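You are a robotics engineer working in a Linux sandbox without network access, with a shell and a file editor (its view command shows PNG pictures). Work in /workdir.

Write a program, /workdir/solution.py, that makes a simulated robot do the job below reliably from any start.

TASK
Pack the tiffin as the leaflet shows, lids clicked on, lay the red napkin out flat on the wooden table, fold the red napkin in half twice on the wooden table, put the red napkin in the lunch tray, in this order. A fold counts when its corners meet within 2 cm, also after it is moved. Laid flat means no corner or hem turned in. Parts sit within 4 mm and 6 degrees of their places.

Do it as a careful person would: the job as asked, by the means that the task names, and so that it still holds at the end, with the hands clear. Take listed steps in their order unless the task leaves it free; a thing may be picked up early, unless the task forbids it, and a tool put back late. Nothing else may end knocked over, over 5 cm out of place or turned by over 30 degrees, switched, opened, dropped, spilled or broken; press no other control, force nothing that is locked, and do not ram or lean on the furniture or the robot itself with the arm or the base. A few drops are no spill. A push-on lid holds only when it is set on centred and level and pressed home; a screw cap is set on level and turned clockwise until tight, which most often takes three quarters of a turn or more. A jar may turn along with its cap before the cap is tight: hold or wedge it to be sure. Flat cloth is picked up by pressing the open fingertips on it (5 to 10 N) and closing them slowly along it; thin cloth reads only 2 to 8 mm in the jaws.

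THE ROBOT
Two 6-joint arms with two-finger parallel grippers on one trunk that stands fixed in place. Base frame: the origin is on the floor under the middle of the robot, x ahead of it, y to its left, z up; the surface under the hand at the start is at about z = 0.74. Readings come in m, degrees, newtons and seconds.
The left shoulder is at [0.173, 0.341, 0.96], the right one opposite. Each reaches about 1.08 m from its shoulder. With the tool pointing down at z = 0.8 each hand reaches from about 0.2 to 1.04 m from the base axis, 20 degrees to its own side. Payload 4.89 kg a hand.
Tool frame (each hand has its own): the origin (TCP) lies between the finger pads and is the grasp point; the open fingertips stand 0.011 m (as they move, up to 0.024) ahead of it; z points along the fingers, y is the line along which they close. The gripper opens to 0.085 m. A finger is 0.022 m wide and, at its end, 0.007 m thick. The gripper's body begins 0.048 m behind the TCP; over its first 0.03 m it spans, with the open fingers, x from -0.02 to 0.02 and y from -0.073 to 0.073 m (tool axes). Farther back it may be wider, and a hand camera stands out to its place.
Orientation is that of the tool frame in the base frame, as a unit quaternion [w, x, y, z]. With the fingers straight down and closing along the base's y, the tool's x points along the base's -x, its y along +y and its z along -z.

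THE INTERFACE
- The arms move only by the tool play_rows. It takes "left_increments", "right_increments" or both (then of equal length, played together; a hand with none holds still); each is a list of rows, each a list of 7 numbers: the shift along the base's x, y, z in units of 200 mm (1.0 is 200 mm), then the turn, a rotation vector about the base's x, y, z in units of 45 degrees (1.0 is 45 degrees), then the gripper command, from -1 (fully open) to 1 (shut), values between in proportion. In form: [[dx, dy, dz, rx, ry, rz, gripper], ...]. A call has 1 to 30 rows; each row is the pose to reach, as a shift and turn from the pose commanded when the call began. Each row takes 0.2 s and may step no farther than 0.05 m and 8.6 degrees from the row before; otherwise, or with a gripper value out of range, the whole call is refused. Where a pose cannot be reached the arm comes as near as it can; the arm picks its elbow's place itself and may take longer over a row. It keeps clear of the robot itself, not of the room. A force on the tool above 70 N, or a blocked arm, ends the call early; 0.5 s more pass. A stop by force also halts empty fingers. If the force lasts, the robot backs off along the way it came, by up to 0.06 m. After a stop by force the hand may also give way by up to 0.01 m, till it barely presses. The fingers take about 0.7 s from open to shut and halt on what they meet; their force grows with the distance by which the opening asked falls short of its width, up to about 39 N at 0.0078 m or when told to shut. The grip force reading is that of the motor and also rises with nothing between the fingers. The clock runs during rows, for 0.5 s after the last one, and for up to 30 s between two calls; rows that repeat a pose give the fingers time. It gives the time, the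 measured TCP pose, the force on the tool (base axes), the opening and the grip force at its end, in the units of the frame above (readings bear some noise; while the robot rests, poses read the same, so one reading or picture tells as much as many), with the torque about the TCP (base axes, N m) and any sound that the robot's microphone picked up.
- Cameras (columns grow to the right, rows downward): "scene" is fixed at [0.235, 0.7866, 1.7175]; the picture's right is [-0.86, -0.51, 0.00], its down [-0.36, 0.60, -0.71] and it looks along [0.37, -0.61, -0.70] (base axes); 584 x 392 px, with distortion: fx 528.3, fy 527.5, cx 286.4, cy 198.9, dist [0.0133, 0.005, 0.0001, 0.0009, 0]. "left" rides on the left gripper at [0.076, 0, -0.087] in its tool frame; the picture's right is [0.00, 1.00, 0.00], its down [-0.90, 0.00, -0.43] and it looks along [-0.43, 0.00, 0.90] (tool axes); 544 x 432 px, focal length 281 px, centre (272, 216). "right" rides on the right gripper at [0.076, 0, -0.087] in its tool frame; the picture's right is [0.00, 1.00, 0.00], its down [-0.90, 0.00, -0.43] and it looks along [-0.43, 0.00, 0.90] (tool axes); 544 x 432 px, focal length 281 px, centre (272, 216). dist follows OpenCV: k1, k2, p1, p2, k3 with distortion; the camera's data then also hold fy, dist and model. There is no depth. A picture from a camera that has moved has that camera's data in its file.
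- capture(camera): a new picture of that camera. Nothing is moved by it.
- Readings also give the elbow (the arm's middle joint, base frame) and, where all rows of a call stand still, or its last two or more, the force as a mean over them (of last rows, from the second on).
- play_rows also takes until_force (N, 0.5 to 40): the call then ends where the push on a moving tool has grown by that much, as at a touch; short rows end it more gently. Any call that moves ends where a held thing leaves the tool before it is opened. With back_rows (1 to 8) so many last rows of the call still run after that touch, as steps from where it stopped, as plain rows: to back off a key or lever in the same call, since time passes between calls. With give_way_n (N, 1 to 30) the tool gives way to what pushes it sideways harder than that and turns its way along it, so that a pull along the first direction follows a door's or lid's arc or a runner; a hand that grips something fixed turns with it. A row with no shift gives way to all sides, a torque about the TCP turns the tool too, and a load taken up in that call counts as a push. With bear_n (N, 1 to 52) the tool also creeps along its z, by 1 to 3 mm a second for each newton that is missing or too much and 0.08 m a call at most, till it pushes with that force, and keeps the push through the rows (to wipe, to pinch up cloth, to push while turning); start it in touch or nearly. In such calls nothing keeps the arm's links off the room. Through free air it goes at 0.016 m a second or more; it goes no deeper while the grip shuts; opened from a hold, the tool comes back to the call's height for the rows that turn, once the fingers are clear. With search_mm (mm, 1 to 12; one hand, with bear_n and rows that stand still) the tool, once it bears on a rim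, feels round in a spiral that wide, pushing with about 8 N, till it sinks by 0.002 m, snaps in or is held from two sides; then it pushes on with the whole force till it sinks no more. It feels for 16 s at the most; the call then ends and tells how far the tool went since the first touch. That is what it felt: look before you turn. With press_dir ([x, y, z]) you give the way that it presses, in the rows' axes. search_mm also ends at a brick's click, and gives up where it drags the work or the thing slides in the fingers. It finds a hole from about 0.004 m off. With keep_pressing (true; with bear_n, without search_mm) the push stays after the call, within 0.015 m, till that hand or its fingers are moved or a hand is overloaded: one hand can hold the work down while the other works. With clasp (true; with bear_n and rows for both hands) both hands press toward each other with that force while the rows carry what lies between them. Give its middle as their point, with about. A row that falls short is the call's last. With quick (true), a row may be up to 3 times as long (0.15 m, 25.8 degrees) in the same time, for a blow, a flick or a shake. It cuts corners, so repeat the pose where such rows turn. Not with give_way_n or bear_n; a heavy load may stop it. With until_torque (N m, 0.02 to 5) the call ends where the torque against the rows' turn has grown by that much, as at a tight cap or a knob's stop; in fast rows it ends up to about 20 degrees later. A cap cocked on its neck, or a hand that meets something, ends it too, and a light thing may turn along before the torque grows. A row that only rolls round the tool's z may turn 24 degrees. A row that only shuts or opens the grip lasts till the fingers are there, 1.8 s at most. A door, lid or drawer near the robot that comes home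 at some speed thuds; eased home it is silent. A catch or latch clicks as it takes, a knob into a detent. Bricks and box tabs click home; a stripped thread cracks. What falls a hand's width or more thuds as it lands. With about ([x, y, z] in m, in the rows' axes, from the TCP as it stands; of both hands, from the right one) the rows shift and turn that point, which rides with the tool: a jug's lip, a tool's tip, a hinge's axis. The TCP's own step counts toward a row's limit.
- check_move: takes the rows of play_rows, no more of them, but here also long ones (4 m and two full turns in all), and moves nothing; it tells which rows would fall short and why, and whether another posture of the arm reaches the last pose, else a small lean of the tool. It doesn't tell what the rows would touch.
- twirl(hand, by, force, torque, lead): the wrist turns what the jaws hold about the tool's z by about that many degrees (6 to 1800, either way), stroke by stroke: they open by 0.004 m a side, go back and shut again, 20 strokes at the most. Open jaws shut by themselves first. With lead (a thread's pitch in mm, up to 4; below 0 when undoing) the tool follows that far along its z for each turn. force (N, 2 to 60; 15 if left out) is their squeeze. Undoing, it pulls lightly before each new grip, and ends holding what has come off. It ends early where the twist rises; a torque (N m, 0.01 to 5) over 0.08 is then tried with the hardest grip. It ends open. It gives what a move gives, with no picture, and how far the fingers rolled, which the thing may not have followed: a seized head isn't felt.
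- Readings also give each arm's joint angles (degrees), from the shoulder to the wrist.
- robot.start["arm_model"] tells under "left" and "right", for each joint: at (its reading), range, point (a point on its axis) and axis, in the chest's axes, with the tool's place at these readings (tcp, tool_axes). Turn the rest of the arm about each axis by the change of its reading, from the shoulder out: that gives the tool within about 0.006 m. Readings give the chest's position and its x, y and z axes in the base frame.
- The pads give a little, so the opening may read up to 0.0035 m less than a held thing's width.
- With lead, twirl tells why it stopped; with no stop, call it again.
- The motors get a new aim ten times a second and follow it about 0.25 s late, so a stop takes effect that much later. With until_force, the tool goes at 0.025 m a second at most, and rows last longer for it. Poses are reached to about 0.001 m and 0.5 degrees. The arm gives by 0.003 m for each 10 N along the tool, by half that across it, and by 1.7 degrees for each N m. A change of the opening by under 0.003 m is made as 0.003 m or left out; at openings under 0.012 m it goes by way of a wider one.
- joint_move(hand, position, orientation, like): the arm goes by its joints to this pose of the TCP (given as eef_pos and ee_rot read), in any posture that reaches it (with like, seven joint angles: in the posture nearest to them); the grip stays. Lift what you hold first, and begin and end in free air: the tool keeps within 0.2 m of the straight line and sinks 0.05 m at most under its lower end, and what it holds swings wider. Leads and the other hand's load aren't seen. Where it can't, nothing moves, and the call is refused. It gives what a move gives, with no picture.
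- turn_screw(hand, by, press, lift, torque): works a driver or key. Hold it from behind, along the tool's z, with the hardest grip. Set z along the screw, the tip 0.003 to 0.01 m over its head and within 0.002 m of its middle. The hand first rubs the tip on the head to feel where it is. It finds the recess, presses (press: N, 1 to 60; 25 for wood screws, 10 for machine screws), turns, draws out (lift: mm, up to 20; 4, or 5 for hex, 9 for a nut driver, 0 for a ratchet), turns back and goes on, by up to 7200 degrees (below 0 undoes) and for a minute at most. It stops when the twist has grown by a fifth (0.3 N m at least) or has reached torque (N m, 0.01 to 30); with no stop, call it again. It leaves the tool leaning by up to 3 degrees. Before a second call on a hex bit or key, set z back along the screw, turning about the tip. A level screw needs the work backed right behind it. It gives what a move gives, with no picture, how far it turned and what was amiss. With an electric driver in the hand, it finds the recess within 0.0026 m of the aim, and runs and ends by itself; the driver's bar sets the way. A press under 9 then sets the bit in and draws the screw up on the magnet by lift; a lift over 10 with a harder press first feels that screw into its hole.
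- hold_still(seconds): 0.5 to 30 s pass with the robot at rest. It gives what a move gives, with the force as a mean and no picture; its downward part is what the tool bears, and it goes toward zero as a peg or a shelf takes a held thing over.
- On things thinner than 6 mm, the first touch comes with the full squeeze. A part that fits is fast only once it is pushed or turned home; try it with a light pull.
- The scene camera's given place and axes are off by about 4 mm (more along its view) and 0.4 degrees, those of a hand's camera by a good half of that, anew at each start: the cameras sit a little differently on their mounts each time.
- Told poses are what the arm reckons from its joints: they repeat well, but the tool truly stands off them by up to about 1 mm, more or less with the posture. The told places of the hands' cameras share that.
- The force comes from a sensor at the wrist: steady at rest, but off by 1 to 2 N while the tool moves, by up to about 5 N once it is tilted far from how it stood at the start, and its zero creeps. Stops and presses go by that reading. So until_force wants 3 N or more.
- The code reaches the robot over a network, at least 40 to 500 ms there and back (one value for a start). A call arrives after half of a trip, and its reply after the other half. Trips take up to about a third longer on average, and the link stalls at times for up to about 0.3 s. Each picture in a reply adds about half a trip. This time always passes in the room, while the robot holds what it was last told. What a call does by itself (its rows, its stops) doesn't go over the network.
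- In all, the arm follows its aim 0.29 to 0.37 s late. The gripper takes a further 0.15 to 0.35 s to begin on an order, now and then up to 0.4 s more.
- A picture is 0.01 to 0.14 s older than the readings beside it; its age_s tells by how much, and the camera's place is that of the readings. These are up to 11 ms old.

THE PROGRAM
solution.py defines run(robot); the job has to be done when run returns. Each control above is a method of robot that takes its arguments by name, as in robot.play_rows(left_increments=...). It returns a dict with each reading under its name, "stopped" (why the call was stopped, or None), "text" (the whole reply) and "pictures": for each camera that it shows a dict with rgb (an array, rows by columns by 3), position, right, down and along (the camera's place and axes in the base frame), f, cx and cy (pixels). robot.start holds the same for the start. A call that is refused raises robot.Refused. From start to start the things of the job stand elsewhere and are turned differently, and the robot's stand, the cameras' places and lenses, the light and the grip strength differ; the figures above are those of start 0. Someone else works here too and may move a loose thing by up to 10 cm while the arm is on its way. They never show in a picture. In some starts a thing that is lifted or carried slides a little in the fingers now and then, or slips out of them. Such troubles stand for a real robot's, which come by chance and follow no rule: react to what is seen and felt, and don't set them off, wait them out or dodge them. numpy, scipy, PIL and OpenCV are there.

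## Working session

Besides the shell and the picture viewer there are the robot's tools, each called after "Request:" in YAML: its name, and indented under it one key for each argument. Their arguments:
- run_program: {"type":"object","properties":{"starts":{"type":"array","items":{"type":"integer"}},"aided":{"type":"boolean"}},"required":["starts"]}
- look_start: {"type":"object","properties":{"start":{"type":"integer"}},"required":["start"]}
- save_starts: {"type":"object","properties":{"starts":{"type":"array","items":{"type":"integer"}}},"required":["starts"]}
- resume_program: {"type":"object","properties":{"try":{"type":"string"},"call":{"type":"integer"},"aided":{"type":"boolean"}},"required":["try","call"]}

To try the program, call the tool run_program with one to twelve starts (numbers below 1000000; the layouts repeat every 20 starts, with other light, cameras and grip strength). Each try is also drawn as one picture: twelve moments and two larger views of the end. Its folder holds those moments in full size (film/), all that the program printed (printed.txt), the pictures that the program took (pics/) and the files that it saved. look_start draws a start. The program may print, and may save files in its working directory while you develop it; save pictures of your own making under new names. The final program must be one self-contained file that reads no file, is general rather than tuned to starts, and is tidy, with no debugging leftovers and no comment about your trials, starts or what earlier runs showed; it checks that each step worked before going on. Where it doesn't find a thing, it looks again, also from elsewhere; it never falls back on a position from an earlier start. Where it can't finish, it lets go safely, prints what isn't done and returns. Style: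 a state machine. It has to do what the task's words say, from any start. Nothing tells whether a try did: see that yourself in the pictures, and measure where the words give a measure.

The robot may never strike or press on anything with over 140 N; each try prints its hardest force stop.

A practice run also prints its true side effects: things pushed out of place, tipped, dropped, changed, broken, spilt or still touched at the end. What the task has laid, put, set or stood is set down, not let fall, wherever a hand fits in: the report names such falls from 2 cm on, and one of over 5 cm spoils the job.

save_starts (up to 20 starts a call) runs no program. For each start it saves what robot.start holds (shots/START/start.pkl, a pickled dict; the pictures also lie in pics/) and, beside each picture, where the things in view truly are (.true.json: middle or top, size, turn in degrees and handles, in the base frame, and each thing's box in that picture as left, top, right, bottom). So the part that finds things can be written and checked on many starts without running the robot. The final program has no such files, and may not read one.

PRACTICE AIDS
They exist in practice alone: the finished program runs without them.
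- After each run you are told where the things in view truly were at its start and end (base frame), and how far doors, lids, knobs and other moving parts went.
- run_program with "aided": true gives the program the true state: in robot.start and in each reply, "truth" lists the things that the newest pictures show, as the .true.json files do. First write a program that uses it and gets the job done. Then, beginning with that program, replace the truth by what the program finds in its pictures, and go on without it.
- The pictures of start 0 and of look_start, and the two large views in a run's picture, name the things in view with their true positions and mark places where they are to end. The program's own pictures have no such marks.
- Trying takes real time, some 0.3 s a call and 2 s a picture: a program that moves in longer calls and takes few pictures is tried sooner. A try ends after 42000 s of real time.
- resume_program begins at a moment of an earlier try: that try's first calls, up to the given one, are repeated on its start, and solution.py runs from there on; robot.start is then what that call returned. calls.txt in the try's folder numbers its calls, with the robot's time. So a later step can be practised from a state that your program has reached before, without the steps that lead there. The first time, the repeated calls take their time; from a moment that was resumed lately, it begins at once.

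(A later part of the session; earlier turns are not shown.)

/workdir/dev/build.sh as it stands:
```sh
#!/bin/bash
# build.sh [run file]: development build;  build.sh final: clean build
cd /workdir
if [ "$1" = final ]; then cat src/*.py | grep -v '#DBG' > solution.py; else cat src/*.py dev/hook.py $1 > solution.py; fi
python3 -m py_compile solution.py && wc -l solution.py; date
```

```bash
cd /workdir && cat src/f_sheet* src/g_cloth*
```

```text
# ---------------------------------------------------------------- finding the napkin, the tray and the table's edge

SIDE = 0.35
CLOTH_TOP = TABLE + 0.003
TRAY_RIM = TABLE + 0.018
PLAN_STEP = 0.0012
AHEAD, LEFTWARD, BACK = toward(0), toward(90), toward(180)


@dataclass
class Sheet:
    """The napkin as it is seen from above."""
    grid: np.ndarray
    colours: np.ndarray     # at the points of that grid
    outline: np.ndarray
    corners: np.ndarray     # of the four straight sides that fit the outline: far left, far right, near right, near left

    @property
    def centre(self):
        return self.corners.mean(0)

    @property
    def share(self):
        """Its area as a share of the whole napkin's."""
        return cv2.contourArea(np.float32(self.outline[:, :2])) / SIDE ** 2

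    @property
    def sides(self):
        """The lengths of its far, right, near and left side."""
        return np.linalg.norm(np.roll(self.corners, -1, 0) - self.corners, axis=-1)

    @property
    def skew(self):
        """By how much the diagonal from the far left is longer than the other."""
        return length(self.corners[0] - self.corners[2]) - length(self.corners[1] - self.corners[3])

    @property
    def dents(self):
        """By how much the outline falls short of each corner."""
        return np.array([max(0.0, -depth_inside(self.outline, corner)) for corner in self.corners])

    def measures(self, long, wide, leeway):
        """Whether it fills a rectangle of about this size."""
        misses = min(np.abs(self.sides - np.roll([long, wide] * 2, shift)).max() for shift in (0, 1))
        return misses < leeway and abs(self.share * SIDE ** 2 - long * wide) < 0.4 * leeway * (long + wide)

    def tip(self, way):
        """The point of the outline that lies farthest one way."""
        return self.outline[np.argmax(self.outline @ way)]

    def pointing(self, tip):
        """The heading in which a tip of the outline points."""
        distances = np.linalg.norm(self.outline - tip, axis=-1)
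        return heading(tip - self.outline[(distances > 0.01) & (distances < 0.045)].mean(0))


def mosaic(views, grid):
    """The colours at a grid's points, each from the view that looks down on it most steeply."""
    colours = np.array([view.colours(grid, raw=True) for view in views])
    slants = np.array([np.linalg.norm(grid - view.origin, axis=-1) / (view.origin[2] - TABLE) for view in views])
    best = np.where(np.isnan(colours[..., 0]), np.inf, slants).argmin(0)
    return np.take_along_axis(colours, best[None, ..., None], 0)[0]


def red_checks(colours):
    r, g, b = np.moveaxis(colours, -1, 0)
    return ndimage.binary_opening((r - g > 0.33 * r) & (np.abs(g - b) < 0.4 * (r - g)) & (r > 50), np.ones((3, 3)))


def largest_patch(mask):
    labels, count = ndimage.label(mask)
    return labels == np.bincount(labels[mask]).argmax() if count else mask


def cloth_mask(colours):
    """Where a plan shows the napkin: its red checks, grown out to the border with the table."""
    r, g, b = np.moveaxis(colours, -1, 0)
    red = red_checks(colours)
    red &= largest_patch(ndimage.distance_transform_edt(~red) * PLAN_STEP < 0.025)
    if red.sum() * PLAN_STEP ** 2 < 0.002:
        return None
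    away = ndimage.distance_transform_edt(~red) * PLAN_STEP
    core = ndimage.distance_transform_edt(away < 0.02) * PLAN_STEP > 0.022
    kinds = np.select([core, (away > 0.04) | np.isnan(r)], [cv2.GC_FGD, cv2.GC_BGD], cv2.GC_PR_BGD).astype(np.uint8)
    tints = np.nan_to_num(np.stack([50 + 3 * (g - b), 100 + 0.4 * (r - g), 0.2 * g], -1)).clip(0, 255).astype(np.uint8)
    cv2.grabCut(tints, kinds, None, None, None, 4, cv2.GC_INIT_WITH_MASK)
    return largest_patch(ndimage.binary_opening(np.isin(kinds, (cv2.GC_FGD, cv2.GC_PR_FGD)), np.ones((3, 3))))


def fit_corners(outline):
    """The corners of four straight sides that fit an outline, clockwise from the far left."""
    corners = cv2.boxPoints(cv2.minAreaRect(np.float32(outline))).astype(float)
    corners = corners[np.argsort([(90 - heading(corner - corners.mean(0))) % 360 for corner in corners])]
    for reach in (0.05, 0.012):
        normals, offsets = [], []
        for start, end in zip(corners, np.roll(corners, -1, 0)):
            way = unit(end - start)
            along, across = (outline - (start + end) / 2) @ way, (outline - start) @ [-way[1], way[0]]
            near = outline[(np.abs(along) < 0.42 * length(end - start)) & (np.abs(across) < reach)]
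            line = cv2.fitLine(np.float32(np.vstack([near, start, end]) * 1000), cv2.DIST_L1, 0, 0.01, 0.001).ravel()
            normals.append([-line[1], line[0]])
            offsets.append(normals[-1] @ line[2:] / 1000)
        corners = np.array([np.linalg.lstsq([normals[side - 1], normals[side]], [offsets[side - 1], offsets[side]],
                                            rcond=None)[0] for side in range(4)], float)
    return corners


def find_sheet(views, around, edge):
    """As much of the napkin as lies beyond the table's edge and within 0.3 m of a point; None if there is none."""
    grid = plan_grid(around, 0.3, PLAN_STEP)
    colours = mosaic(views, grid)
    mask = cloth_mask(np.where(grid[..., :1] > edge, colours, np.nan))
    if mask is None:
        return None
    columns, rows = cv2.findContours(mask.astype(np.uint8), cv2.RETR_EXTERNAL, cv2.CHAIN_APPROX_NONE)[0][0][:, 0].T
    outline = grid[rows, columns]
    return Sheet(grid, colours, outline, np.array([at(corner, CLOTH_TOP) for corner in fit_corners(outline[:, :2])]))


def still_there(sheet, view, point):
    """Whether a close picture shows the napkin round a point as it was seen before."""
    slack, half = round(0.009 / PLAN_STEP), round(0.06 / PLAN_STEP)
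    row, column = np.clip(np.round((point - sheet.grid[0, 0])[:2] / PLAN_STEP).astype(int),
                          half + slack, len(sheet.grid) - half - slack)
    now = orange(view.colours(sheet.grid[row - half:row + half, column - half:column + half], raw=True))
    half += slack
    before = orange(sheet.colours[row - half:row + half, column - half:column + half])
    likeness = cv2.matchTemplate(np.nan_to_num(before), np.nan_to_num(now), cv2.TM_CCOEFF_NORMED,
                                 mask=np.float32(np.isfinite(now)))
    print('  likeness', round(float(np.nan_to_num(likeness).max()), 2), (np.array(np.unravel_index(np.nan_to_num(likeness).argmax(), likeness.shape)) - slack) * 1.2)  #DBG
    return np.nan_to_num(likeness).max() > 0.6


def teal(colours):
    r, g, b = np.moveaxis(colours, -1, 0)
    return (g > 1.35 * r) & (b > 1.35 * r) & (b < 1.5 * g) & (g > 30)


def wooden(colours):
    r, g, b = np.moveaxis(colours, -1, 0)
    return (r > g) & (g > 0.68 * r) & (b < 0.87 * g)


def find_tray(view):
    """The corners of as much of the tray as a view shows; None if it shows none."""
    grid = plan_grid(at(view.tcp, TRAY_RIM), 0.45, 0.002)
    corners = patch_corners(grid, teal(view.colours(grid)))
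    return None if corners is None else np.array([at(corner, TRAY_RIM) for corner in corners])


def tray_shift(views, corners):
    """How far the tray has moved from these corners, by views in which it is partly hidden."""
    step, reach = 0.003, 40
    grid = plan_grid(corners.mean(0), 0.3, step)
    plans = [view.colours(grid) for view in views]
    votes = sum(1.0 * teal(plan) - wooden(plan) for plan in plans)
    shape = [[depth_inside(corners, point) > 0 for point in row] for row in grid[reach:-reach, reach:-reach]]
    scores = cv2.matchTemplate(np.float32(votes), np.float32(shape), cv2.TM_CCORR)
    return at(min(np.argwhere(scores > scores.max() - 20) - reach, key=length), 0) * step


def find_wood(view, point, way, reach, half_width):
    """Where bare wood begins on a line through a point; None if the view shows no such border within reach."""
    line = point + np.arange(-reach, reach, 0.001)[:, None] * way
    grid = line[:, None] + np.linspace(-half_width, half_width, 80)[:, None] * np.cross(UP, way)
    r, g, b = np.moveaxis(view.colours(grid, raw=True), -1, 0)
    warmth = (g - b) / (g + 10)
    rise = ndimage.gaussian_filter1d(np.percentile(np.nan_to_num(warmth[6:] - warmth[:-6]), 35, axis=1), 2)
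    return line[3 + rise.argmax()] if rise.max() > 0.045 else None


# ---------------------------------------------------------------- handling cloth

CLEAR = 0.91    # the TCP's height for moves across the table
AJAR = 0.014    # an opening at which the fingers press on cloth without catching it
OUTWARD = {LEFT: 1, RIGHT: -1}


def tips_at(point, yaw, gap, lean=0.0, roll=0.0, height=0.0):
    """The pose with the fingertips round a point, at a height over the table.

    The wrist leans to the camera's side, and rolls toward the finger on the tool's +y side.
    """
    rot = turn(toward(yaw), -roll) * turn(toward(yaw - 90), lean) * down(yaw)
    lowest = TABLE + 0.001 + 0.011 * np.sin(np.radians(abs(lean)))
    return Pose(at(point, lowest + height) - rot.apply([0, 0, tip_length(gap)]), rot, gap)


def side_by_side(points, tilt, height=0.0, gap=0.0, lean=12.0):
    """The poses of both hands on a hem that runs from right to left.

    The wrists tilt away from the robot or, below zero, toward it, and one of them leans to the left.
    Hands that are close together turn their cameras outside; otherwise the left one keeps it away from the tiffin.
    """
    yaw = heading(points[LEFT] - points[RIGHT])
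    if length(points[LEFT] - points[RIGHT]) < 0.7 * SIDE:
        return {LEFT: tips_at(points[LEFT], yaw - 180, gap, lean, tilt, height),
                RIGHT: tips_at(points[RIGHT], yaw, gap, -3, -tilt, height + 0.001)}
    return {LEFT: tips_at(points[LEFT], yaw, gap, -min(lean, 0), -tilt, height),
            RIGHT: tips_at(points[RIGHT], yaw, gap, -max(lean, 0), -tilt, height)}


def shifted(poses, shift):
    return {hand: pose.shifted(shift) for hand, pose in poses.items()}


def moved(points, shift):
    return {hand: point + shift for hand, point in points.items()}


class ClothHands:
    """Presses, drags, pinches and releases cloth with one hand or both."""

    def __init__(self, rig):
        self.rig = rig
        self.doubted = None     # where the napkin lay when it last seemed to have moved

    def hover(self, poses, sheet):
        """Goes to just above the poses and makes sure that the napkin still lies as it was seen."""
        self.rig.travel(shifted(poses, 0.03 * UP), CLEAR)
        if self.doubted is not None and length(sheet.centre - self.doubted) < 0.004:
            return
        if not any(still_there(sheet, self.rig.look(hand), pose.pos) for hand, pose in poses.items()):
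            self.doubted = sheet.centre
            raise Trouble('the napkin is no longer where it was')

    def bear_on(self, poses, force):
        """Lowers the fingertips until they are felt to bear on the cloth."""
        rig = self.rig
        rig.move(shifted(poses, 0.006 * UP), step=0.01)
        idle = {hand: rig.force(hand)[2] for hand in poses}
        for _ in range(4):
            heights = {hand: rig.pos(hand)[2] for hand in poses}
            rig.press(poses, force, rows=6)
            if all(rig.force(hand)[2] > 0.65 * force + 0.35 * idle[hand] or rig.pos(hand)[2] > heights[hand] - 0.0003 for hand in poses):
                return
        raise Trouble('the fingertips find nothing to bear on')

    def rub(self, goals, force, **pace):
        """Moves the hands or their fingers while they keep bearing on the cloth."""
        for _ in range(4):
            if not self.rig.play(goals, bear_n=force, press_dir=[0, 0, -1], **pace):
                return
        raise Trouble('the fingertips cannot move along the table')

    def slide(self, shifts, force, angle=0.0):
        """Slides and turns the cloth under the fingertips."""
        aims = self.rig.aims
        self.rub({hand: Pose(aims[hand].pos + at(shift, 0), turn(UP, angle) * aims[hand].rot, aims[hand].gap)
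                  for hand, shift in shifts.items()}, force, step=0.008, rows=1 + int(abs(angle) / 4))

    def gather(self, inward, force, gap, rows):
        """Opens or closes the fingers along the cloth. Each hand follows on its inward way, so that one finger stays put."""
        aims = self.rig.aims
        self.rub({hand: aims[hand].shifted(way * (aims[hand].gap - max(gap, 0.005)) / 2).opened(gap)
                  for hand, way in inward.items()}, force, rows=rows, hold=2)

    def pinch(self, inward, force):
        """Gathers a pleat between the fingers."""
        self.gather(inward, force, AJAR, 11)
        self.gather(inward, force, 0.0, 1)
        self.shut(inward)

    def shut(self, hands):
        """Waits until the fingers have shut on the cloth."""
        for _ in range(4):
            gaps = {hand: self.rig.gap(hand) for hand in hands}
            self.rig.grip(hands, 0.0, rows=3)
            if all(self.rig.gap(hand) > gap - 0.0005 for hand, gap in gaps.items()):
                return

    def unpinch(self, inward, force, gap):
        """Opens the fingers along the cloth, which draws the pinched pleat flat."""
        self.gather(inward, force, AJAR, 1)
        self.gather(inward, force, gap, 7)
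        self.withdraw(inward)

    def holds(self, hand):
        return self.rig.aims[hand].gap == 0 and 0.0008 < self.rig.gap(hand) < AJAR

    def carry(self, poses, step=0.015):
        """Moves the hands that hold the cloth, and makes sure that they still do."""
        self.rig.move(poses, step, within=0.012)
        if not all(map(self.holds, poses)):
            raise Trouble('the napkin is not in the fingers')

    def withdraw(self, hands, away=0.06 * UP):
        self.rig.move({hand: self.rig.aims[hand].shifted(away) for hand in hands}, step=0.015, within=0.03)

    def release(self, hands, gap, away=0.06 * UP):
        self.rig.grip(hands, gap)
        self.withdraw(hands, away)
```

```bash
cd /workdir && cat src/h_napkin*; cat dev/hook.py dev/x.py dev/y.py dev/drop.py
```

```text
# ---------------------------------------------------------------- laying out, folding and moving the napkin

# By the napkin's number of folds:
SIZES = [(SIDE, SIDE), (SIDE, SIDE / 2), (SIDE / 2, SIDE / 2)]
OVERHANGS = [0.018, 0.018, 0.021]           # so much of it stands out over the table's edge without drooping
LANDINGS = [(0.0145, 0.0), (0.022, 0.0025)]  # the fingers lay a hem down so far short of the far side, and to the left

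TRAY_LOOKOUTS = [(0.58, -0.38), (0.72, -0.42), (0.45, -0.55), (0.45, -0.2), (0.7, -0.15), (0.62, -0.7)]
NAPKIN_LOOKOUTS = [(0.0, 0.0), (0.0, -0.2), (0.0, 0.2), (0.12, 0.0), (-0.15, 0.0)]


class Napkin:
    """Works on the napkin in the free lane between the tray and the tiffin's board."""

    def __init__(self, rig, tiffin):
        self.rig, self.tiffin, self.hands = rig, tiffin, ClothHands(rig)
        self.tray = None    # its corners
        self.edge = None    # x of the table's near edge
        self.lane = None    # y of the lane's middle
        self.sheet = None   # the napkin as it was last seen
        self.folds = 0
        self.facing = 0.0   # the heading of the side opposite the second fold
        self.drawn = None   # x of the far side, once the near side is drawn over the table's edge

    # -- looking

    def spot(self, ahead, left=0.0):
        """A point of the table, from where the lane's middle meets the near edge."""
        return np.array([self.edge + ahead, self.lane + left, CLOTH_TOP])

    def lookout(self, hand, point, lean=0.0):
        """A pose high over a point, or as near to it as the arm reaches."""
        reach = point[:2] - ARM_BASES[hand]
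        wrist = at(ARM_BASES[hand] + unit(reach) * min(length(reach), 0.79), 1.25)
        rot = turn(LEFTWARD, -lean) * down()
        return Pose(wrist + rot.apply(0.24 * UP), rot, OPEN)

    def look_over(self, hand, point, lean=0.0):
        self.rig.travel({hand: self.lookout(hand, np.asarray(point), lean)}, CLEAR, within=0.1)
        return self.rig.look(hand)

    def locate_tray(self):
        last = [] if self.tray is None else [self.tray.mean(0)]
        for point in last + TRAY_LOOKOUTS:
            for _ in range(3):
                corners = find_tray(self.look_over(RIGHT, point))
                if corners is None or depth_inside(corners, corners.mean(0)) < 0.03:
                    break
                seen_from, point = point, corners.mean(0)
                if length(point[:2] - seen_from[:2]) < 0.025 and depth_inside(corners, point) > 0.1:
                    self.tray = corners
                    return
        raise Trouble('the lunch tray is not to be seen')

    def survey(self):
        """Finds the tray, the lane and the table's edge."""
        self.locate_tray()
        self.lane = (self.tray[:, 1].max() + self.tiffin.board[:, 1].min()) / 2 - 0.012
        for back in (0.08, 0.16, 0.0):
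            view = self.look_over(LEFT, [self.tray[:, 0].mean() - back, self.lane], -10)
            edge = find_wood(view, np.array([0.5, self.lane, TABLE]), AHEAD, 0.4, 0.16)
            if edge is not None:
                self.edge = edge[0]
                print('  tray', self.tray * 1000, 'lane', self.lane, 'edge', self.edge)  #DBG
                return
        raise Trouble('the edge of the table is not to be seen')

    def look(self):
        """Sees how the napkin lies, with the right hand out of the way."""
        for shift in NAPKIN_LOOKOUTS:
            point = self.spot(0.19 + shift[0], shift[1])
            self.rig.travel({LEFT: self.lookout(LEFT, point, -10), RIGHT: self.lookout(RIGHT, self.spot(0.1, -0.4 + shift[1]))},
                            CLEAR, within=0.1)
            self.sheet = find_sheet([self.rig.look(LEFT), self.look_over(LEFT, point, 10)], point, self.edge)
            if self.sheet and np.abs(self.sheet.outline - point).max() < 0.29:
                seen(self)  #DBG
                return self.sheet
        raise Trouble('the napkin is not to be seen')

    # -- laying it out

    def far_corners(self):
        return {hand: self.sheet.tip(0.6 * AHEAD + side * LEFTWARD) for hand, side in OUTWARD.items()}

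    def spread(self):
        """Drags the two far corners apart."""
        corners = self.far_corners()
        poses = {hand: tips_at(corners[hand] - 0.002 * AHEAD - 0.021 * side * LEFTWARD, 0, 0.0, 15, 14 * side)
                 for hand, side in OUTWARD.items()}
        self.hands.hover(poses, self.sheet)
        self.hands.bear_on(poses, 6)
        self.hands.slide({hand: self.spot(0.38, 0.17 * side) - corners[hand] for hand, side in OUTWARD.items()}, 6)
        self.hands.release(poses, AJAR)

    def shake_out(self):
        """Lets the napkin hang by its far corners in front of the table, and draws it back on over the edge."""
        def holding(ahead, height, lean=12):
            return {hand: tips_at(self.spot(ahead, 0.131 * side), 0, 0.0, lean, height=height) for hand, side in OUTWARD.items()}

        poses, inward = {}, {}
        for hand, corner in self.far_corners().items():
            yaw = np.clip(self.sheet.pointing(corner) - 45 * OUTWARD[hand], -30, 30)
            inward[hand] = toward(yaw - 90 * OUTWARD[hand])
            poses[hand] = tips_at(corner + 0.025 * inward[hand] - 0.01 * toward(yaw), yaw, 0.034, 12)
        self.hands.hover(poses, self.sheet)
        self.hands.bear_on(poses, 6)
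        peek(self, 'press', poses)  #DBG
        self.hands.pinch(inward, 6)
        peek(self, 'pinch', poses)  #DBG
        self.hands.carry(holding(0.34, 0.04))
        for way in ((0.1, 0.38), (-0.04, 0.38, 5), (-0.04, 0.08, 5), (0.22, 0.08), (0.35, 0.03)):
            self.hands.carry(holding(*way), 0.023)
        self.hands.bear_on(holding(0.365, 0.0), 5)
        peek(self, 'down', poses)  #DBG
        self.hands.unpinch({hand: -side * LEFTWARD for hand, side in OUTWARD.items()}, 5, 0.042)
        peek(self, 'released', poses)  #DBG

    def square_up(self):
        """Draws the ends of the shorter diagonal apart."""
        far_left, far_right, near_right, near_left = self.sheet.corners
        ends = min({LEFT: far_left, RIGHT: near_right}, {LEFT: near_left, RIGHT: far_right}, key=lambda ends: length(ends[LEFT] - ends[RIGHT]))
        way = unit(ends[LEFT] - ends[RIGHT])
        poses = {hand: tips_at(ends[hand] - 0.035 * side * way + 0.01 * AHEAD, 0, AJAR, 10) for hand, side in OUTWARD.items()}
        self.hands.hover(poses, self.sheet)
        self.hands.bear_on(poses, 5)
        self.hands.slide({hand: side * way * (0.006 + 0.3 * abs(self.sheet.skew)) for hand, side in OUTWARD.items()}, 5)
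        peek(self, 'pulled', [])  #DBG
        self.hands.release(poses, AJAR)

    # -- folding it

    def holds_on(self, end):
        """A point for each hand on the napkin's far or near side, a little in from the corners."""
        left, right = self.sheet.corners[[0, 1] if end is AHEAD else [3, 2]]
        inward = unit(right - left)
        return {LEFT: left + 0.02 * inward, RIGHT: left + max(length(right - left) - 0.02, 0.148) * inward}

    def pull(self, end, goals):
        """Drags the napkin by its far or near side."""
        holds = self.holds_on(end)
        poses = side_by_side(moved(holds, -0.045 * end), -12 * (end is AHEAD), gap=AJAR, lean=10)
        self.hands.hover(poses, self.sheet)
        self.hands.bear_on(poses, 5)
        self.hands.slide({hand: goals[hand] - holds[hand] for hand in holds}, 5)
        self.hands.withdraw(poses, 0.03 * UP)

    def draw_to_edge(self):
        """Draws the napkin's near side over the table's edge, or first into the lane and clear of the edge."""
        near, far = self.holds_on(BACK), self.holds_on(AHEAD)
        astray = max(abs((holds[LEFT] + holds[RIGHT])[1] / 2 - self.lane) for holds in (near, far))
        if astray > 0.035 or min(point[0] for point in near.values()) < self.edge + 0.004:
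            half = length(far[LEFT] - far[RIGHT]) / 2
            self.pull(AHEAD, {hand: self.spot(0.04 + SIZES[self.folds][0], side * half) for hand, side in OUTWARD.items()})
        else:
            hem = self.edge - OVERHANGS[self.folds]
            self.pull(BACK, {hand: at([hem, point[1]], CLOTH_TOP) for hand, point in near.items()})
            self.drawn = hem + np.mean([far[hand][0] - near[hand][0] for hand in near])

    def overhangs(self):
        """Whether the napkin has just been drawn over the edge, and is seen to have gone as far as it should."""
        drawn, self.drawn = self.drawn, None
        if drawn: print(' PEEK drawn', round((self.sheet.corners[:2, 0].mean() - drawn) * 1000, 1))  #DBG
        return drawn is not None and abs(self.sheet.corners[:2, 0].mean() - drawn) < 0.007

    def take_overhang(self, leans):
        """Slips a finger of each hand under the overhanging hems, and takes all the layers by their faces."""
        points = {hand: at([self.edge, point[1]], CLOTH_TOP) for hand, point in self.holds_on(BACK).items()}

        def lower_tips_at(ahead, height, upper_height, tilt, lean):
            gap = min((upper_height - height) / np.sin(np.radians(-tilt)), OPEN)
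            to_middle = turn(LEFTWARD, tilt).apply(gap / 2 * AHEAD)
            return side_by_side(moved(points, ahead * AHEAD + to_middle), tilt, height + to_middle[2], gap, lean)

        self.hands.hover(side_by_side(moved(points, 0.01 * AHEAD), -15, 0.02, 0.05, leans[0]), self.sheet)
        way = [(-0.024, 0.012, 0.05), (-0.021, -0.024, 0.014), (-0.005, -0.026, 0.012), (-0.007, -0.012, 0.016),
               (-0.002, 0.006, 0.02), (0.001, 0.008, 0.008)]
        tilt, lean = self.rig.first_in_reach(itertools.product(range(-39, -20, 3), leans),
                                             lambda choice: lower_tips_at(*way[1], choice[0] - 2, choice[1]))
        for stop in way:
            self.rig.move(lower_tips_at(*stop, tilt, lean), 0.012 if stop in way[:2] else 0.004)
            if stop == way[2]: peek(self, 'under', points)  #DBG
        self.hands.shut(points)
        peek(self, 'shut', points)  #DBG
        return points, tilt, lean

    def drop_hem(self, points, outward, tilt, height, lean):
        """Opens the fingers and draws them out from under the hem."""
        for way, rise in ((0.008, 0.003), (0.032, 0.004), (0.034, 0.05)):
            self.rig.move(side_by_side(moved(points, way * outward), tilt, height + rise, 0.03, lean), 0.005, within=0.03)
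            if way == 0.032: peek(self, 'off', points)  #DBG

    def fold(self):
        """Carries the napkin's near side over to its far side."""
        far = self.holds_on(AHEAD)
        starts, _, lean = self.take_overhang([12] if self.folds else [0, 10, -10, 20, -20, 30, -30])
        across = unit(far[RIGHT] - far[LEFT])
        along = np.cross(UP, across)
        short, left = LANDINGS[self.folds]
        end = far[LEFT] - short * along - left * across
        ends = {LEFT: end, RIGHT: end + length(starts[LEFT] - starts[RIGHT]) * across}

        def between(share, tilt, height):
            points = {hand: starts[hand] + share * (ends[hand] - starts[hand]) for hand in starts}
            return side_by_side(points, tilt, height, lean=lean)

        for way in ((0.08, -27, 0.05), (0.3, -15, 0.12), (0.53, -5, 0.145)):
            self.hands.carry(between(*way))
        tilt = self.rig.first_in_reach(range(15, -25, -5), lambda tilt: between(1.1, tilt, 0.06))
        self.hands.carry(between(0.85, tilt, 0.08))
        self.hands.carry(between(1.0, tilt, 0.014), 0.01)
        peek(self, 'land', starts)  #DBG
        self.folds, self.facing = self.folds + 1, heading(along)
        self.drop_hem(ends, along, tilt, 0.014, lean)

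    def turn_due(self):
        """The turn that would make an end of the halved napkin, or the hems of the quartered one, face the robot."""
        far_left, far_right, _, near_left = self.sheet.corners
        long_way = heading(max(far_left - near_left, far_left - far_right, key=length))
        if self.folds == 1:
            return (45 - long_way) % 180 - 45
        self.facing += (long_way - self.facing + 45) % 90 - 45
        return -180 - self.facing

    def turn_half(self):
        """Slides the halved napkin round, with a hand on each end. The wrists lean so that the arms pass each other."""
        angle, centre, strokes = self.turn_due(), self.sheet.centre, 6
        spoke = turn(UP, -angle).apply([-0.135, -0.03, 0])
        poses = {hand: tips_at(centre + side * spoke, 90 - angle, AJAR, -10 * side) for hand, side in OUTWARD.items()}
        self.hands.hover(poses, self.sheet)
        self.hands.bear_on(poses, 5)
        for _ in range(strokes):
            chord = turn(UP, angle / strokes).apply(spoke) - spoke
            self.hands.slide({hand: side * chord + (self.spot(0.2) - centre) / strokes for hand, side in OUTWARD.items()},
                             5, angle / strokes)
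            spoke += chord
        self.hands.withdraw(poses)

    def turn_quarter(self):
        """Slides the quartered napkin round under one hand."""
        angle = self.turn_due()
        poses = {RIGHT: tips_at(self.sheet.centre, -angle / 2, 0.08)}
        self.rig.travel({LEFT: self.lookout(LEFT, self.spot(0.1, 0.35))}, CLEAR, within=0.1)
        self.hands.hover(poses, self.sheet)
        self.hands.bear_on(poses, 6)
        self.hands.slide({RIGHT: self.spot(0.135) - self.sheet.centre}, 6)
        for _ in range(2):
            self.hands.slide({RIGHT: 0 * UP}, 6, angle / 2)
            self.facing += angle / 2
        self.hands.withdraw(poses)

    # -- putting it in the tray

    def put_in_tray(self):
        """Lifts the folded napkin by its hems, stands its fold in the tray and lays it down from there."""
        lean = np.interp(length(self.tray.mean(0)[:2] - ARM_BASES[LEFT]), [1.0, 1.08], [12, 30])
        starts, tilt, _ = self.take_overhang([lean])
        along = toward((heading(self.tray[1] - self.tray[0]) + 45) % 90 - 45)
        across = np.cross(UP, along) * length(starts[LEFT] - starts[RIGHT]) / 2

        def in_tray(ahead):
            return {hand: self.tray.mean(0) + ahead * along + side * across for hand, side in OUTWARD.items()}

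        def holding(ahead, tilt, height):
            return side_by_side(in_tray(ahead), tilt, height, lean=lean)

        for ahead, height in ((0.03, 0.07), (0.13, 0.195)):
            self.hands.carry(side_by_side(moved(starts, ahead * AHEAD), tilt, height, lean=lean))
            if ahead == 0.03: peek(self, 'lift3', starts)  #DBG
        for _ in range(3):
            choices = itertools.product((0.08, 0.06, 0.04, 0.02), (-25, -35, -45, -55))
            ahead, tilt = self.rig.first_in_reach(choices, lambda choice: holding(*choice, 0.195))
            self.hands.carry(holding(ahead, tilt, 0.195))
            shift = tray_shift([self.rig.look(hand) for hand in starts], self.tray)
            print(' PEEK trayshift', shift * 1000)  #DBG
            if length(shift) < 0.012:
                break
            self.tray = self.tray + shift
        self.hands.carry(holding(ahead, tilt, 0.155))
        last_tilt = self.rig.first_in_reach(range(-35, 5, 5), lambda tilt: holding(-0.1, tilt, 0.07))
        self.hands.carry(holding(ahead - 0.085, (tilt + last_tilt) / 2, 0.1))
        self.hands.carry(holding(-0.057, last_tilt, 0.018), 0.01)
        self.drop_hem(in_tray(-0.057), -along, last_tilt, 0.018, lean)
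        self.hands.withdraw(starts, 0.1 * UP + 0.04 * AHEAD)

    def lies_in_tray(self):
        """Whether the napkin is seen to lie folded inside the tray."""
        self.rig.travel({LEFT: self.lookout(LEFT, self.spot(0.1, 0.2))}, CLEAR, within=0.1)
        view = self.look_over(RIGHT, self.tray.mean(0))
        self.sheet = find_sheet([view], at(self.tray.mean(0), CLOTH_TOP + 0.006), self.edge)
        if self.sheet: seen(self)  #DBG
        return bool(self.sheet and self.sheet.measures(SIDE / 2, SIDE / 2, 0.03)
                    and min(depth_inside(self.tray, corner) for corner in self.sheet.corners) > 0)

    def let_go(self):
        """Lowers onto the table whatever the hands still hold of the napkin, and draws them clear."""
        rig = self.rig
        holders = [hand for hand in OUTWARD if self.hands.holds(hand)]
        if holders:
            nearest = min(rig.pos(hand)[0] for hand in holders)
            if nearest < self.edge + 0.03:
                rig.play({hand: rig.here(hand).shifted((self.edge + 0.05 - nearest) * AHEAD + 0.02 * UP) for hand in OUTWARD}, 0.015)
            rig.play({hand: rig.here(hand).at_height(TABLE + 0.05) for hand in holders}, 0.015)
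        rig.grip(OUTWARD, 0.03, rows=3)
        rig.play({hand: rig.here(hand).upright().at_height(max(rig.pos(hand)[2], CLEAR)) for hand in OUTWARD}, 0.015)




# ---- development hooks
import pickle, builtins
np.set_printoptions(precision=1, suppress=True, linewidth=200)
_log = open('log.txt', 'w'); _n = [0]; _truth = {}
def print(*a):
    builtins.print(*a, file=_log, flush=True)
    if str(a[0])[:1] != ' ': builtins.print(*a)
def _tr(r):
    t = r.get('truth') or []
    if isinstance(t, dict): t = t.get('things', t)
    _truth.update({x['name']: x for x in t})
def keep(rig, hand, reply):
    _n[0] += 1; _tr(reply); c = rig.cameras[hand]
    pickle.dump(dict(reply, mount=c.mount, wood_sum=c.wood_sum, state={k: v for k, v in rig.readings.items() if k not in ('pictures', 'arm_model')}), open(f'cap_{_n[0]:03d}.pkl', 'wb'))
    print(f'  pic {_n[0]} {hand}')
def played(rig, goals, options):
    l = rig.readings; _tr(l)
    for h in goals:
        print(f"      t={l['time_s']} {h[0]} p={l[h+'_eef_pos']} e={(rig.pos(h)-goals[h].pos)*1000} F={l[h+'_contact_force']} g={l[h+'_finger_gap']}/{l[h+'_finger_force']}", {k: v for k, v in options.items() if k != 'press_dir'} or '', l.get('heard', ''), (l['stopped'] or '')[10:85], 'REACH' if 'out of reach' in l['text'] else '')
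_N = {'bottom tin': ('bottom tiffin tin', .023), 'mayo tub': ('mini mayo tub', .014), 'tub lid': ('white tub lid', .0052), 'cooling ring': ('cooling ring', .0085), 'cutlet tin': ('cutlet tin', .025), 'tiffin lid': ('tiffin lid', -.009)}
def report(rig, tag, part, disc, share):
    n, h = _N[part.name]; t = _truth.get(n)
    print(f'  {tag} {part.name} {disc.centre*1000} tilt {disc.tilt:.1f} share {share:.2f}', f"ERR {(disc.centre-h*disc.axis-t['centre'])*1000} truetilt {t['tilt']}" if t else '')
K = {}
def _corners(n):
    t = _truth.get('red napkin')
    if not t or 'own_corners' not in t: return ''
    c = np.array(t['own_corners']); o = ((c - at(n.spot(0), TABLE)) * 1000).round().astype(int)
    d = np.linalg.norm(c[:, None] - c[None], axis=-1) * 1000
    return ' '.join(f'{x},{y},{z}' for x, y, z in o) + f" top {round(t['top_z']*1000-740)} open {t['lies_open']}" + (f' SPREAD {d.max():.0f}' if d.max() < 100 else f' PAIRS {d[0,3]:.0f} {d[1,2]:.0f}' if d[0, 3] < 80 else f' DIAG {d[0,2]-d[1,3]:.0f}')
def seen(n):
    s = n.sheet; o = ((s.corners - n.spot(0)) * 1000).round().astype(int)
    print(' SEEN', ' '.join(f'{x},{y}' for x, y, z in o), f'share {s.share:.3f} skew {s.skew*1000:.0f} sides', (s.sides * 1000).round(), 'dents', (s.dents * 1000).round(), '| TRUE', _corners(n), 'pic', _n[0], 'call', _calls[0])
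    im = np.nan_to_num(s.colours).clip(0, 255).astype(np.uint8)[:, :, ::-1].copy()
    px = lambda p: np.round((np.array(p) - s.grid[0, 0])[:, 1::-1] / PLAN_STEP).astype(np.int32)
    cv2.polylines(im, [px(s.outline)], True, (0, 160, 0)); cv2.polylines(im, [px(s.corners)], True, (255, 0, 0))
    for p in px(_truth.get('red napkin', {}).get('own_corners', np.zeros((0, 3)))): cv2.circle(im, tuple(map(int, p)), 2, (0, 0, 0), -1)
    cv2.imwrite(f'sheet_{_n[0]:03d}.png', im[::-1, ::-1])
def peek(n, tag, hands):
    if not K.get('peek'): return
    for h in hands: n.rig.look(h)
    if not hands: _tr(n.rig.robot.capture(camera='scene'))
    print(' PEEK', tag, _corners(n), 'gaps', n.rig.gap(LEFT), n.rig.gap(RIGHT), 'pic', _n[0], 'call', _calls[0])
_calls = [0]
def counted(robot):
    for name in ('play_rows', 'capture', 'check_move'):
        def wrap(f):
            def g(**k): _calls[0] += 1; return f(**k)
            return g
        setattr(robot, name, wrap(getattr(robot, name)))
def which(robot): return {0.2096: 9, 0.5448: 5, 0.2069: 206, 0.2097: 200, 0.2143: 201, 0.2506: 42, 0.1626: 209, -0.1028: 1, 0.09: 203, 0.1205: 51, 0.362: 210, 0.0341: 47, 0.3495: 211, 0.3895: 48, 0.3841: 202, 0.4197: 17, 0.2274: 208, 0.4218: 205, 0.4542: 18, 0.133: 207, 0.2441: 43, 0.1469: 204, 0.0981: 4, 0.0651: 46, 0.2115: 3, 0.3585: 64, 0.0306: 69, 0.2701: 39, 0.3058: 23, -0.1702: 33, -0.0284: 8, 0.5448: 5, 0.4197: 17, 0.1765: 35, 0.0581: 26, 0.1958: 27, 0.1079: 21, 0.2096: 9, 0.0339: 2, 0.135: 70, 0.4273: 90, 0.093: 11, 0.5177: 25, 0.2513: 13, 0.0393: 6, -0.0524: 14, 0.367: 19, 0.1769: 130, 0.0385: 65, 0.1119: 29, 0.2447: 30, -0.1339: 49, 0.3687: 24, -0.0639: 36, 0.3896: 41, 0.1422: 7, 0.235: 0, 0.1196: 150, 0.3465: 31, 0.3197: 44, 0.3795: 22, 0.1325: 20, 0.466: 110, 0.1327: 10, 0.4542: 18, 0.1878: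 15, 0.1576: 32, 0.3656: 45, 0.2177: 37, 0.3796: 12, 0.2148: 16, 0.1229: 50, 0.0981: 4, 0.1634: 38, 0.2137: 61, -0.1028: 1, 0.1874: 28, 0.4662: 34}.get(round(float(robot.start['pictures']['scene']['position'][0]), 4))
def begin(job, robot):
    counted(robot); _tr(robot.start); setup(which(robot) if 'scene' in robot.start.get('pictures', {}) else None)
    job.tiffin.sides.rotate(-K.get('sides', 0)); print(' K', K.get('note', ''))
    if not K.get('napkin_only'): return State.SURVEY
    job.survey(); job.calibrate()
    while not job.tiffin.stand_tin(): pass
    job.tiffin.packed = [LID]
    return State.FIND_TRAY
def stop_here(job, state, visits):
    print(' STATE', state.name, len(job.tiffin.packed), job.rig.readings['time_s'], 'call', _calls[0])
    if state is State.FIND_TRAY: print(' MOUNT', job.rig.cameras[LEFT].mount.round(5).tolist())
    if visits > K.get('limit', {}).get(state.name, 99): print('STOPPED', state.name); return True
def setup(i):
    K.update(peek=1, limit=dict(SPREAD=1, SHAKE_OUT=3, DRAW_TO_EDGE=8, SQUARE_UP=3, FOLD=3, PUT_IN_TRAY=2, INSPECT=25))

def setup(i):
    import random
    s = random.SystemRandom().choice([1, 2])
    K.update(peek=0, sides=s, note=f's{s}')

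import random
RND = random.SystemRandom()
_drops = collections.Counter()
_carry = Tiffin.carry
def carry(self, point):
    part, rig = self.held, self.rig
    pose = self.carrying(at(point, self.top() + part.height + 0.01))
    far = length((pose.pos - rig.pos(LEFT))[:2])
    if far > 0.05 and _drops[part] < K['drops'].get(part.name, 0) and length((point - self.seat(TIN))[:2]) < 0.11 and (part not in COVERS or RND.random() < 0.6):
        _drops[part] += 1
        rig.move({LEFT: rig.aims[LEFT].at_height(pose.pos[2])}, 0.02)
        n = int(np.ceil(far / 0.02)); k = RND.randint(max(0, n - 5), max(0, n - 2)); gap = GRASPS[part].release
        rows = [rig._row(LEFT, pose, (i + 1) / n) for i in range(n)]
        for r in rows[k:]: r[6] = 1 - 2 * gap / OPEN
        rig.readings = rig.robot.play_rows(left_increments=rows + [rows[-1]] * 3); rig.aims[LEFT] = rig.here(LEFT).opened(gap)
        rig.grip([LEFT], GRASPS[part].squeeze)
        _truth.pop(_N[part.name][0], None); rig.look(LEFT); _tr(rig.robot.capture(camera='scene')); t = _truth.get(_N[part.name][0])
        print(' DROP', part.name, f'{k}/{n}', t and ((np.array(t['centre']) - at(self.seat(TIN), BOARD)) * 1000).round(), t and t['tilt'], 'call', _calls[0])
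    _carry(self, point)
Tiffin.carry = carry
def setup(i):
    names = [p.name for p in Job.PACKING_ORDER]
    first = RND.choice([0, 0, 0, 1, 1, 2, 3])
    K.update(peek=0, limit=dict(FIND_TRAY=0), drops={n: 3 if j == first else 2 for j, n in enumerate(names) if j >= first})
```

```bash
cd /workdir && dev/build.sh final && grep -n "DBG\|peek\|report(" solution.py; grep -h " DROP" runs/076_*/log.txt | head -60
```

```text
1691 solution.py
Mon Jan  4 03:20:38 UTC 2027
 DROP mayo tub 5/7 [ 1. -1. 18.] 0 call 28
 DROP tub lid 2/7 [-111.   -9.    7.] 180 call 57
 DROP tub lid 3/6 [-49.  -3.  53.] 180 call 91
 DROP mayo tub 6/9 [ 1. -3. 18.] 180 call 28
 DROP tub lid 3/6 [-92.  -6.   7.] 180 call 70
 DROP tub lid 3/5 [-36.  -4.  30.] 91 call 106
 DROP mayo tub 5/10 [-41.  62.  14.] 0 call 28
 DROP mayo tub 2/4 [ 1.  1. 18.] 180 call 51
 DROP tub lid 2/4 [-101.   58.    7.] 0 call 89
 DROP tub lid 3/6 [-21.  13.  46.] 17 call 113
 DROP mayo tub 8/12 [-41.  57.  22.] 90 call 34
 DROP cooling ring 2/7 [ 7. 77. 36.] 40 call 79
 DROP mayo tub 6/8 [ -9. -28.  35.] 96 call 28
 DROP tub lid 4/8 [-99.  25.   7.] 0 call 69
 DROP tub lid 4/6 [-33.  11.  38.] 106 call 93
 DROP mayo tub 8/10 [ 1. -2. 18.] 0 call 28
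 DROP tub lid 6/9 [-73.  55.   7.] 180 call 57
 DROP tub lid 2/5 [-22.  16.  46.] 160 call 81
 DROP cooling ring 5/7 [-0. -2. 14.] 0 call 94
 DROP cutlet tin 5/7 [66. 78. 30.] 7 call 123
 DROP cutlet tin 0/5 [59. 86. 30.] 6 call 146
 DROP tiffin lid 2/6 [ 25. 126.  20.] 149 call 240
 DROP mayo tub 5/8 [-119.   80.   14.] 0 call 29
 DROP mayo tub 5/8 [-1.  0. 18.] 180 call 48
 DROP tub lid 3/8 [-90. -23.   7.] 0 call 77
 DROP tub lid 0/5 [-80. -20.   7.] 0 call 101
 DROP mayo tub 3/6 [-106.   52.   14.] 180 call 28
 DROP mayo tub 4/6 [ 1.  1. 26.] 90 call 47
 DROP cooling ring 4/7 [ 4. 59. 51.] 22 call 100
```

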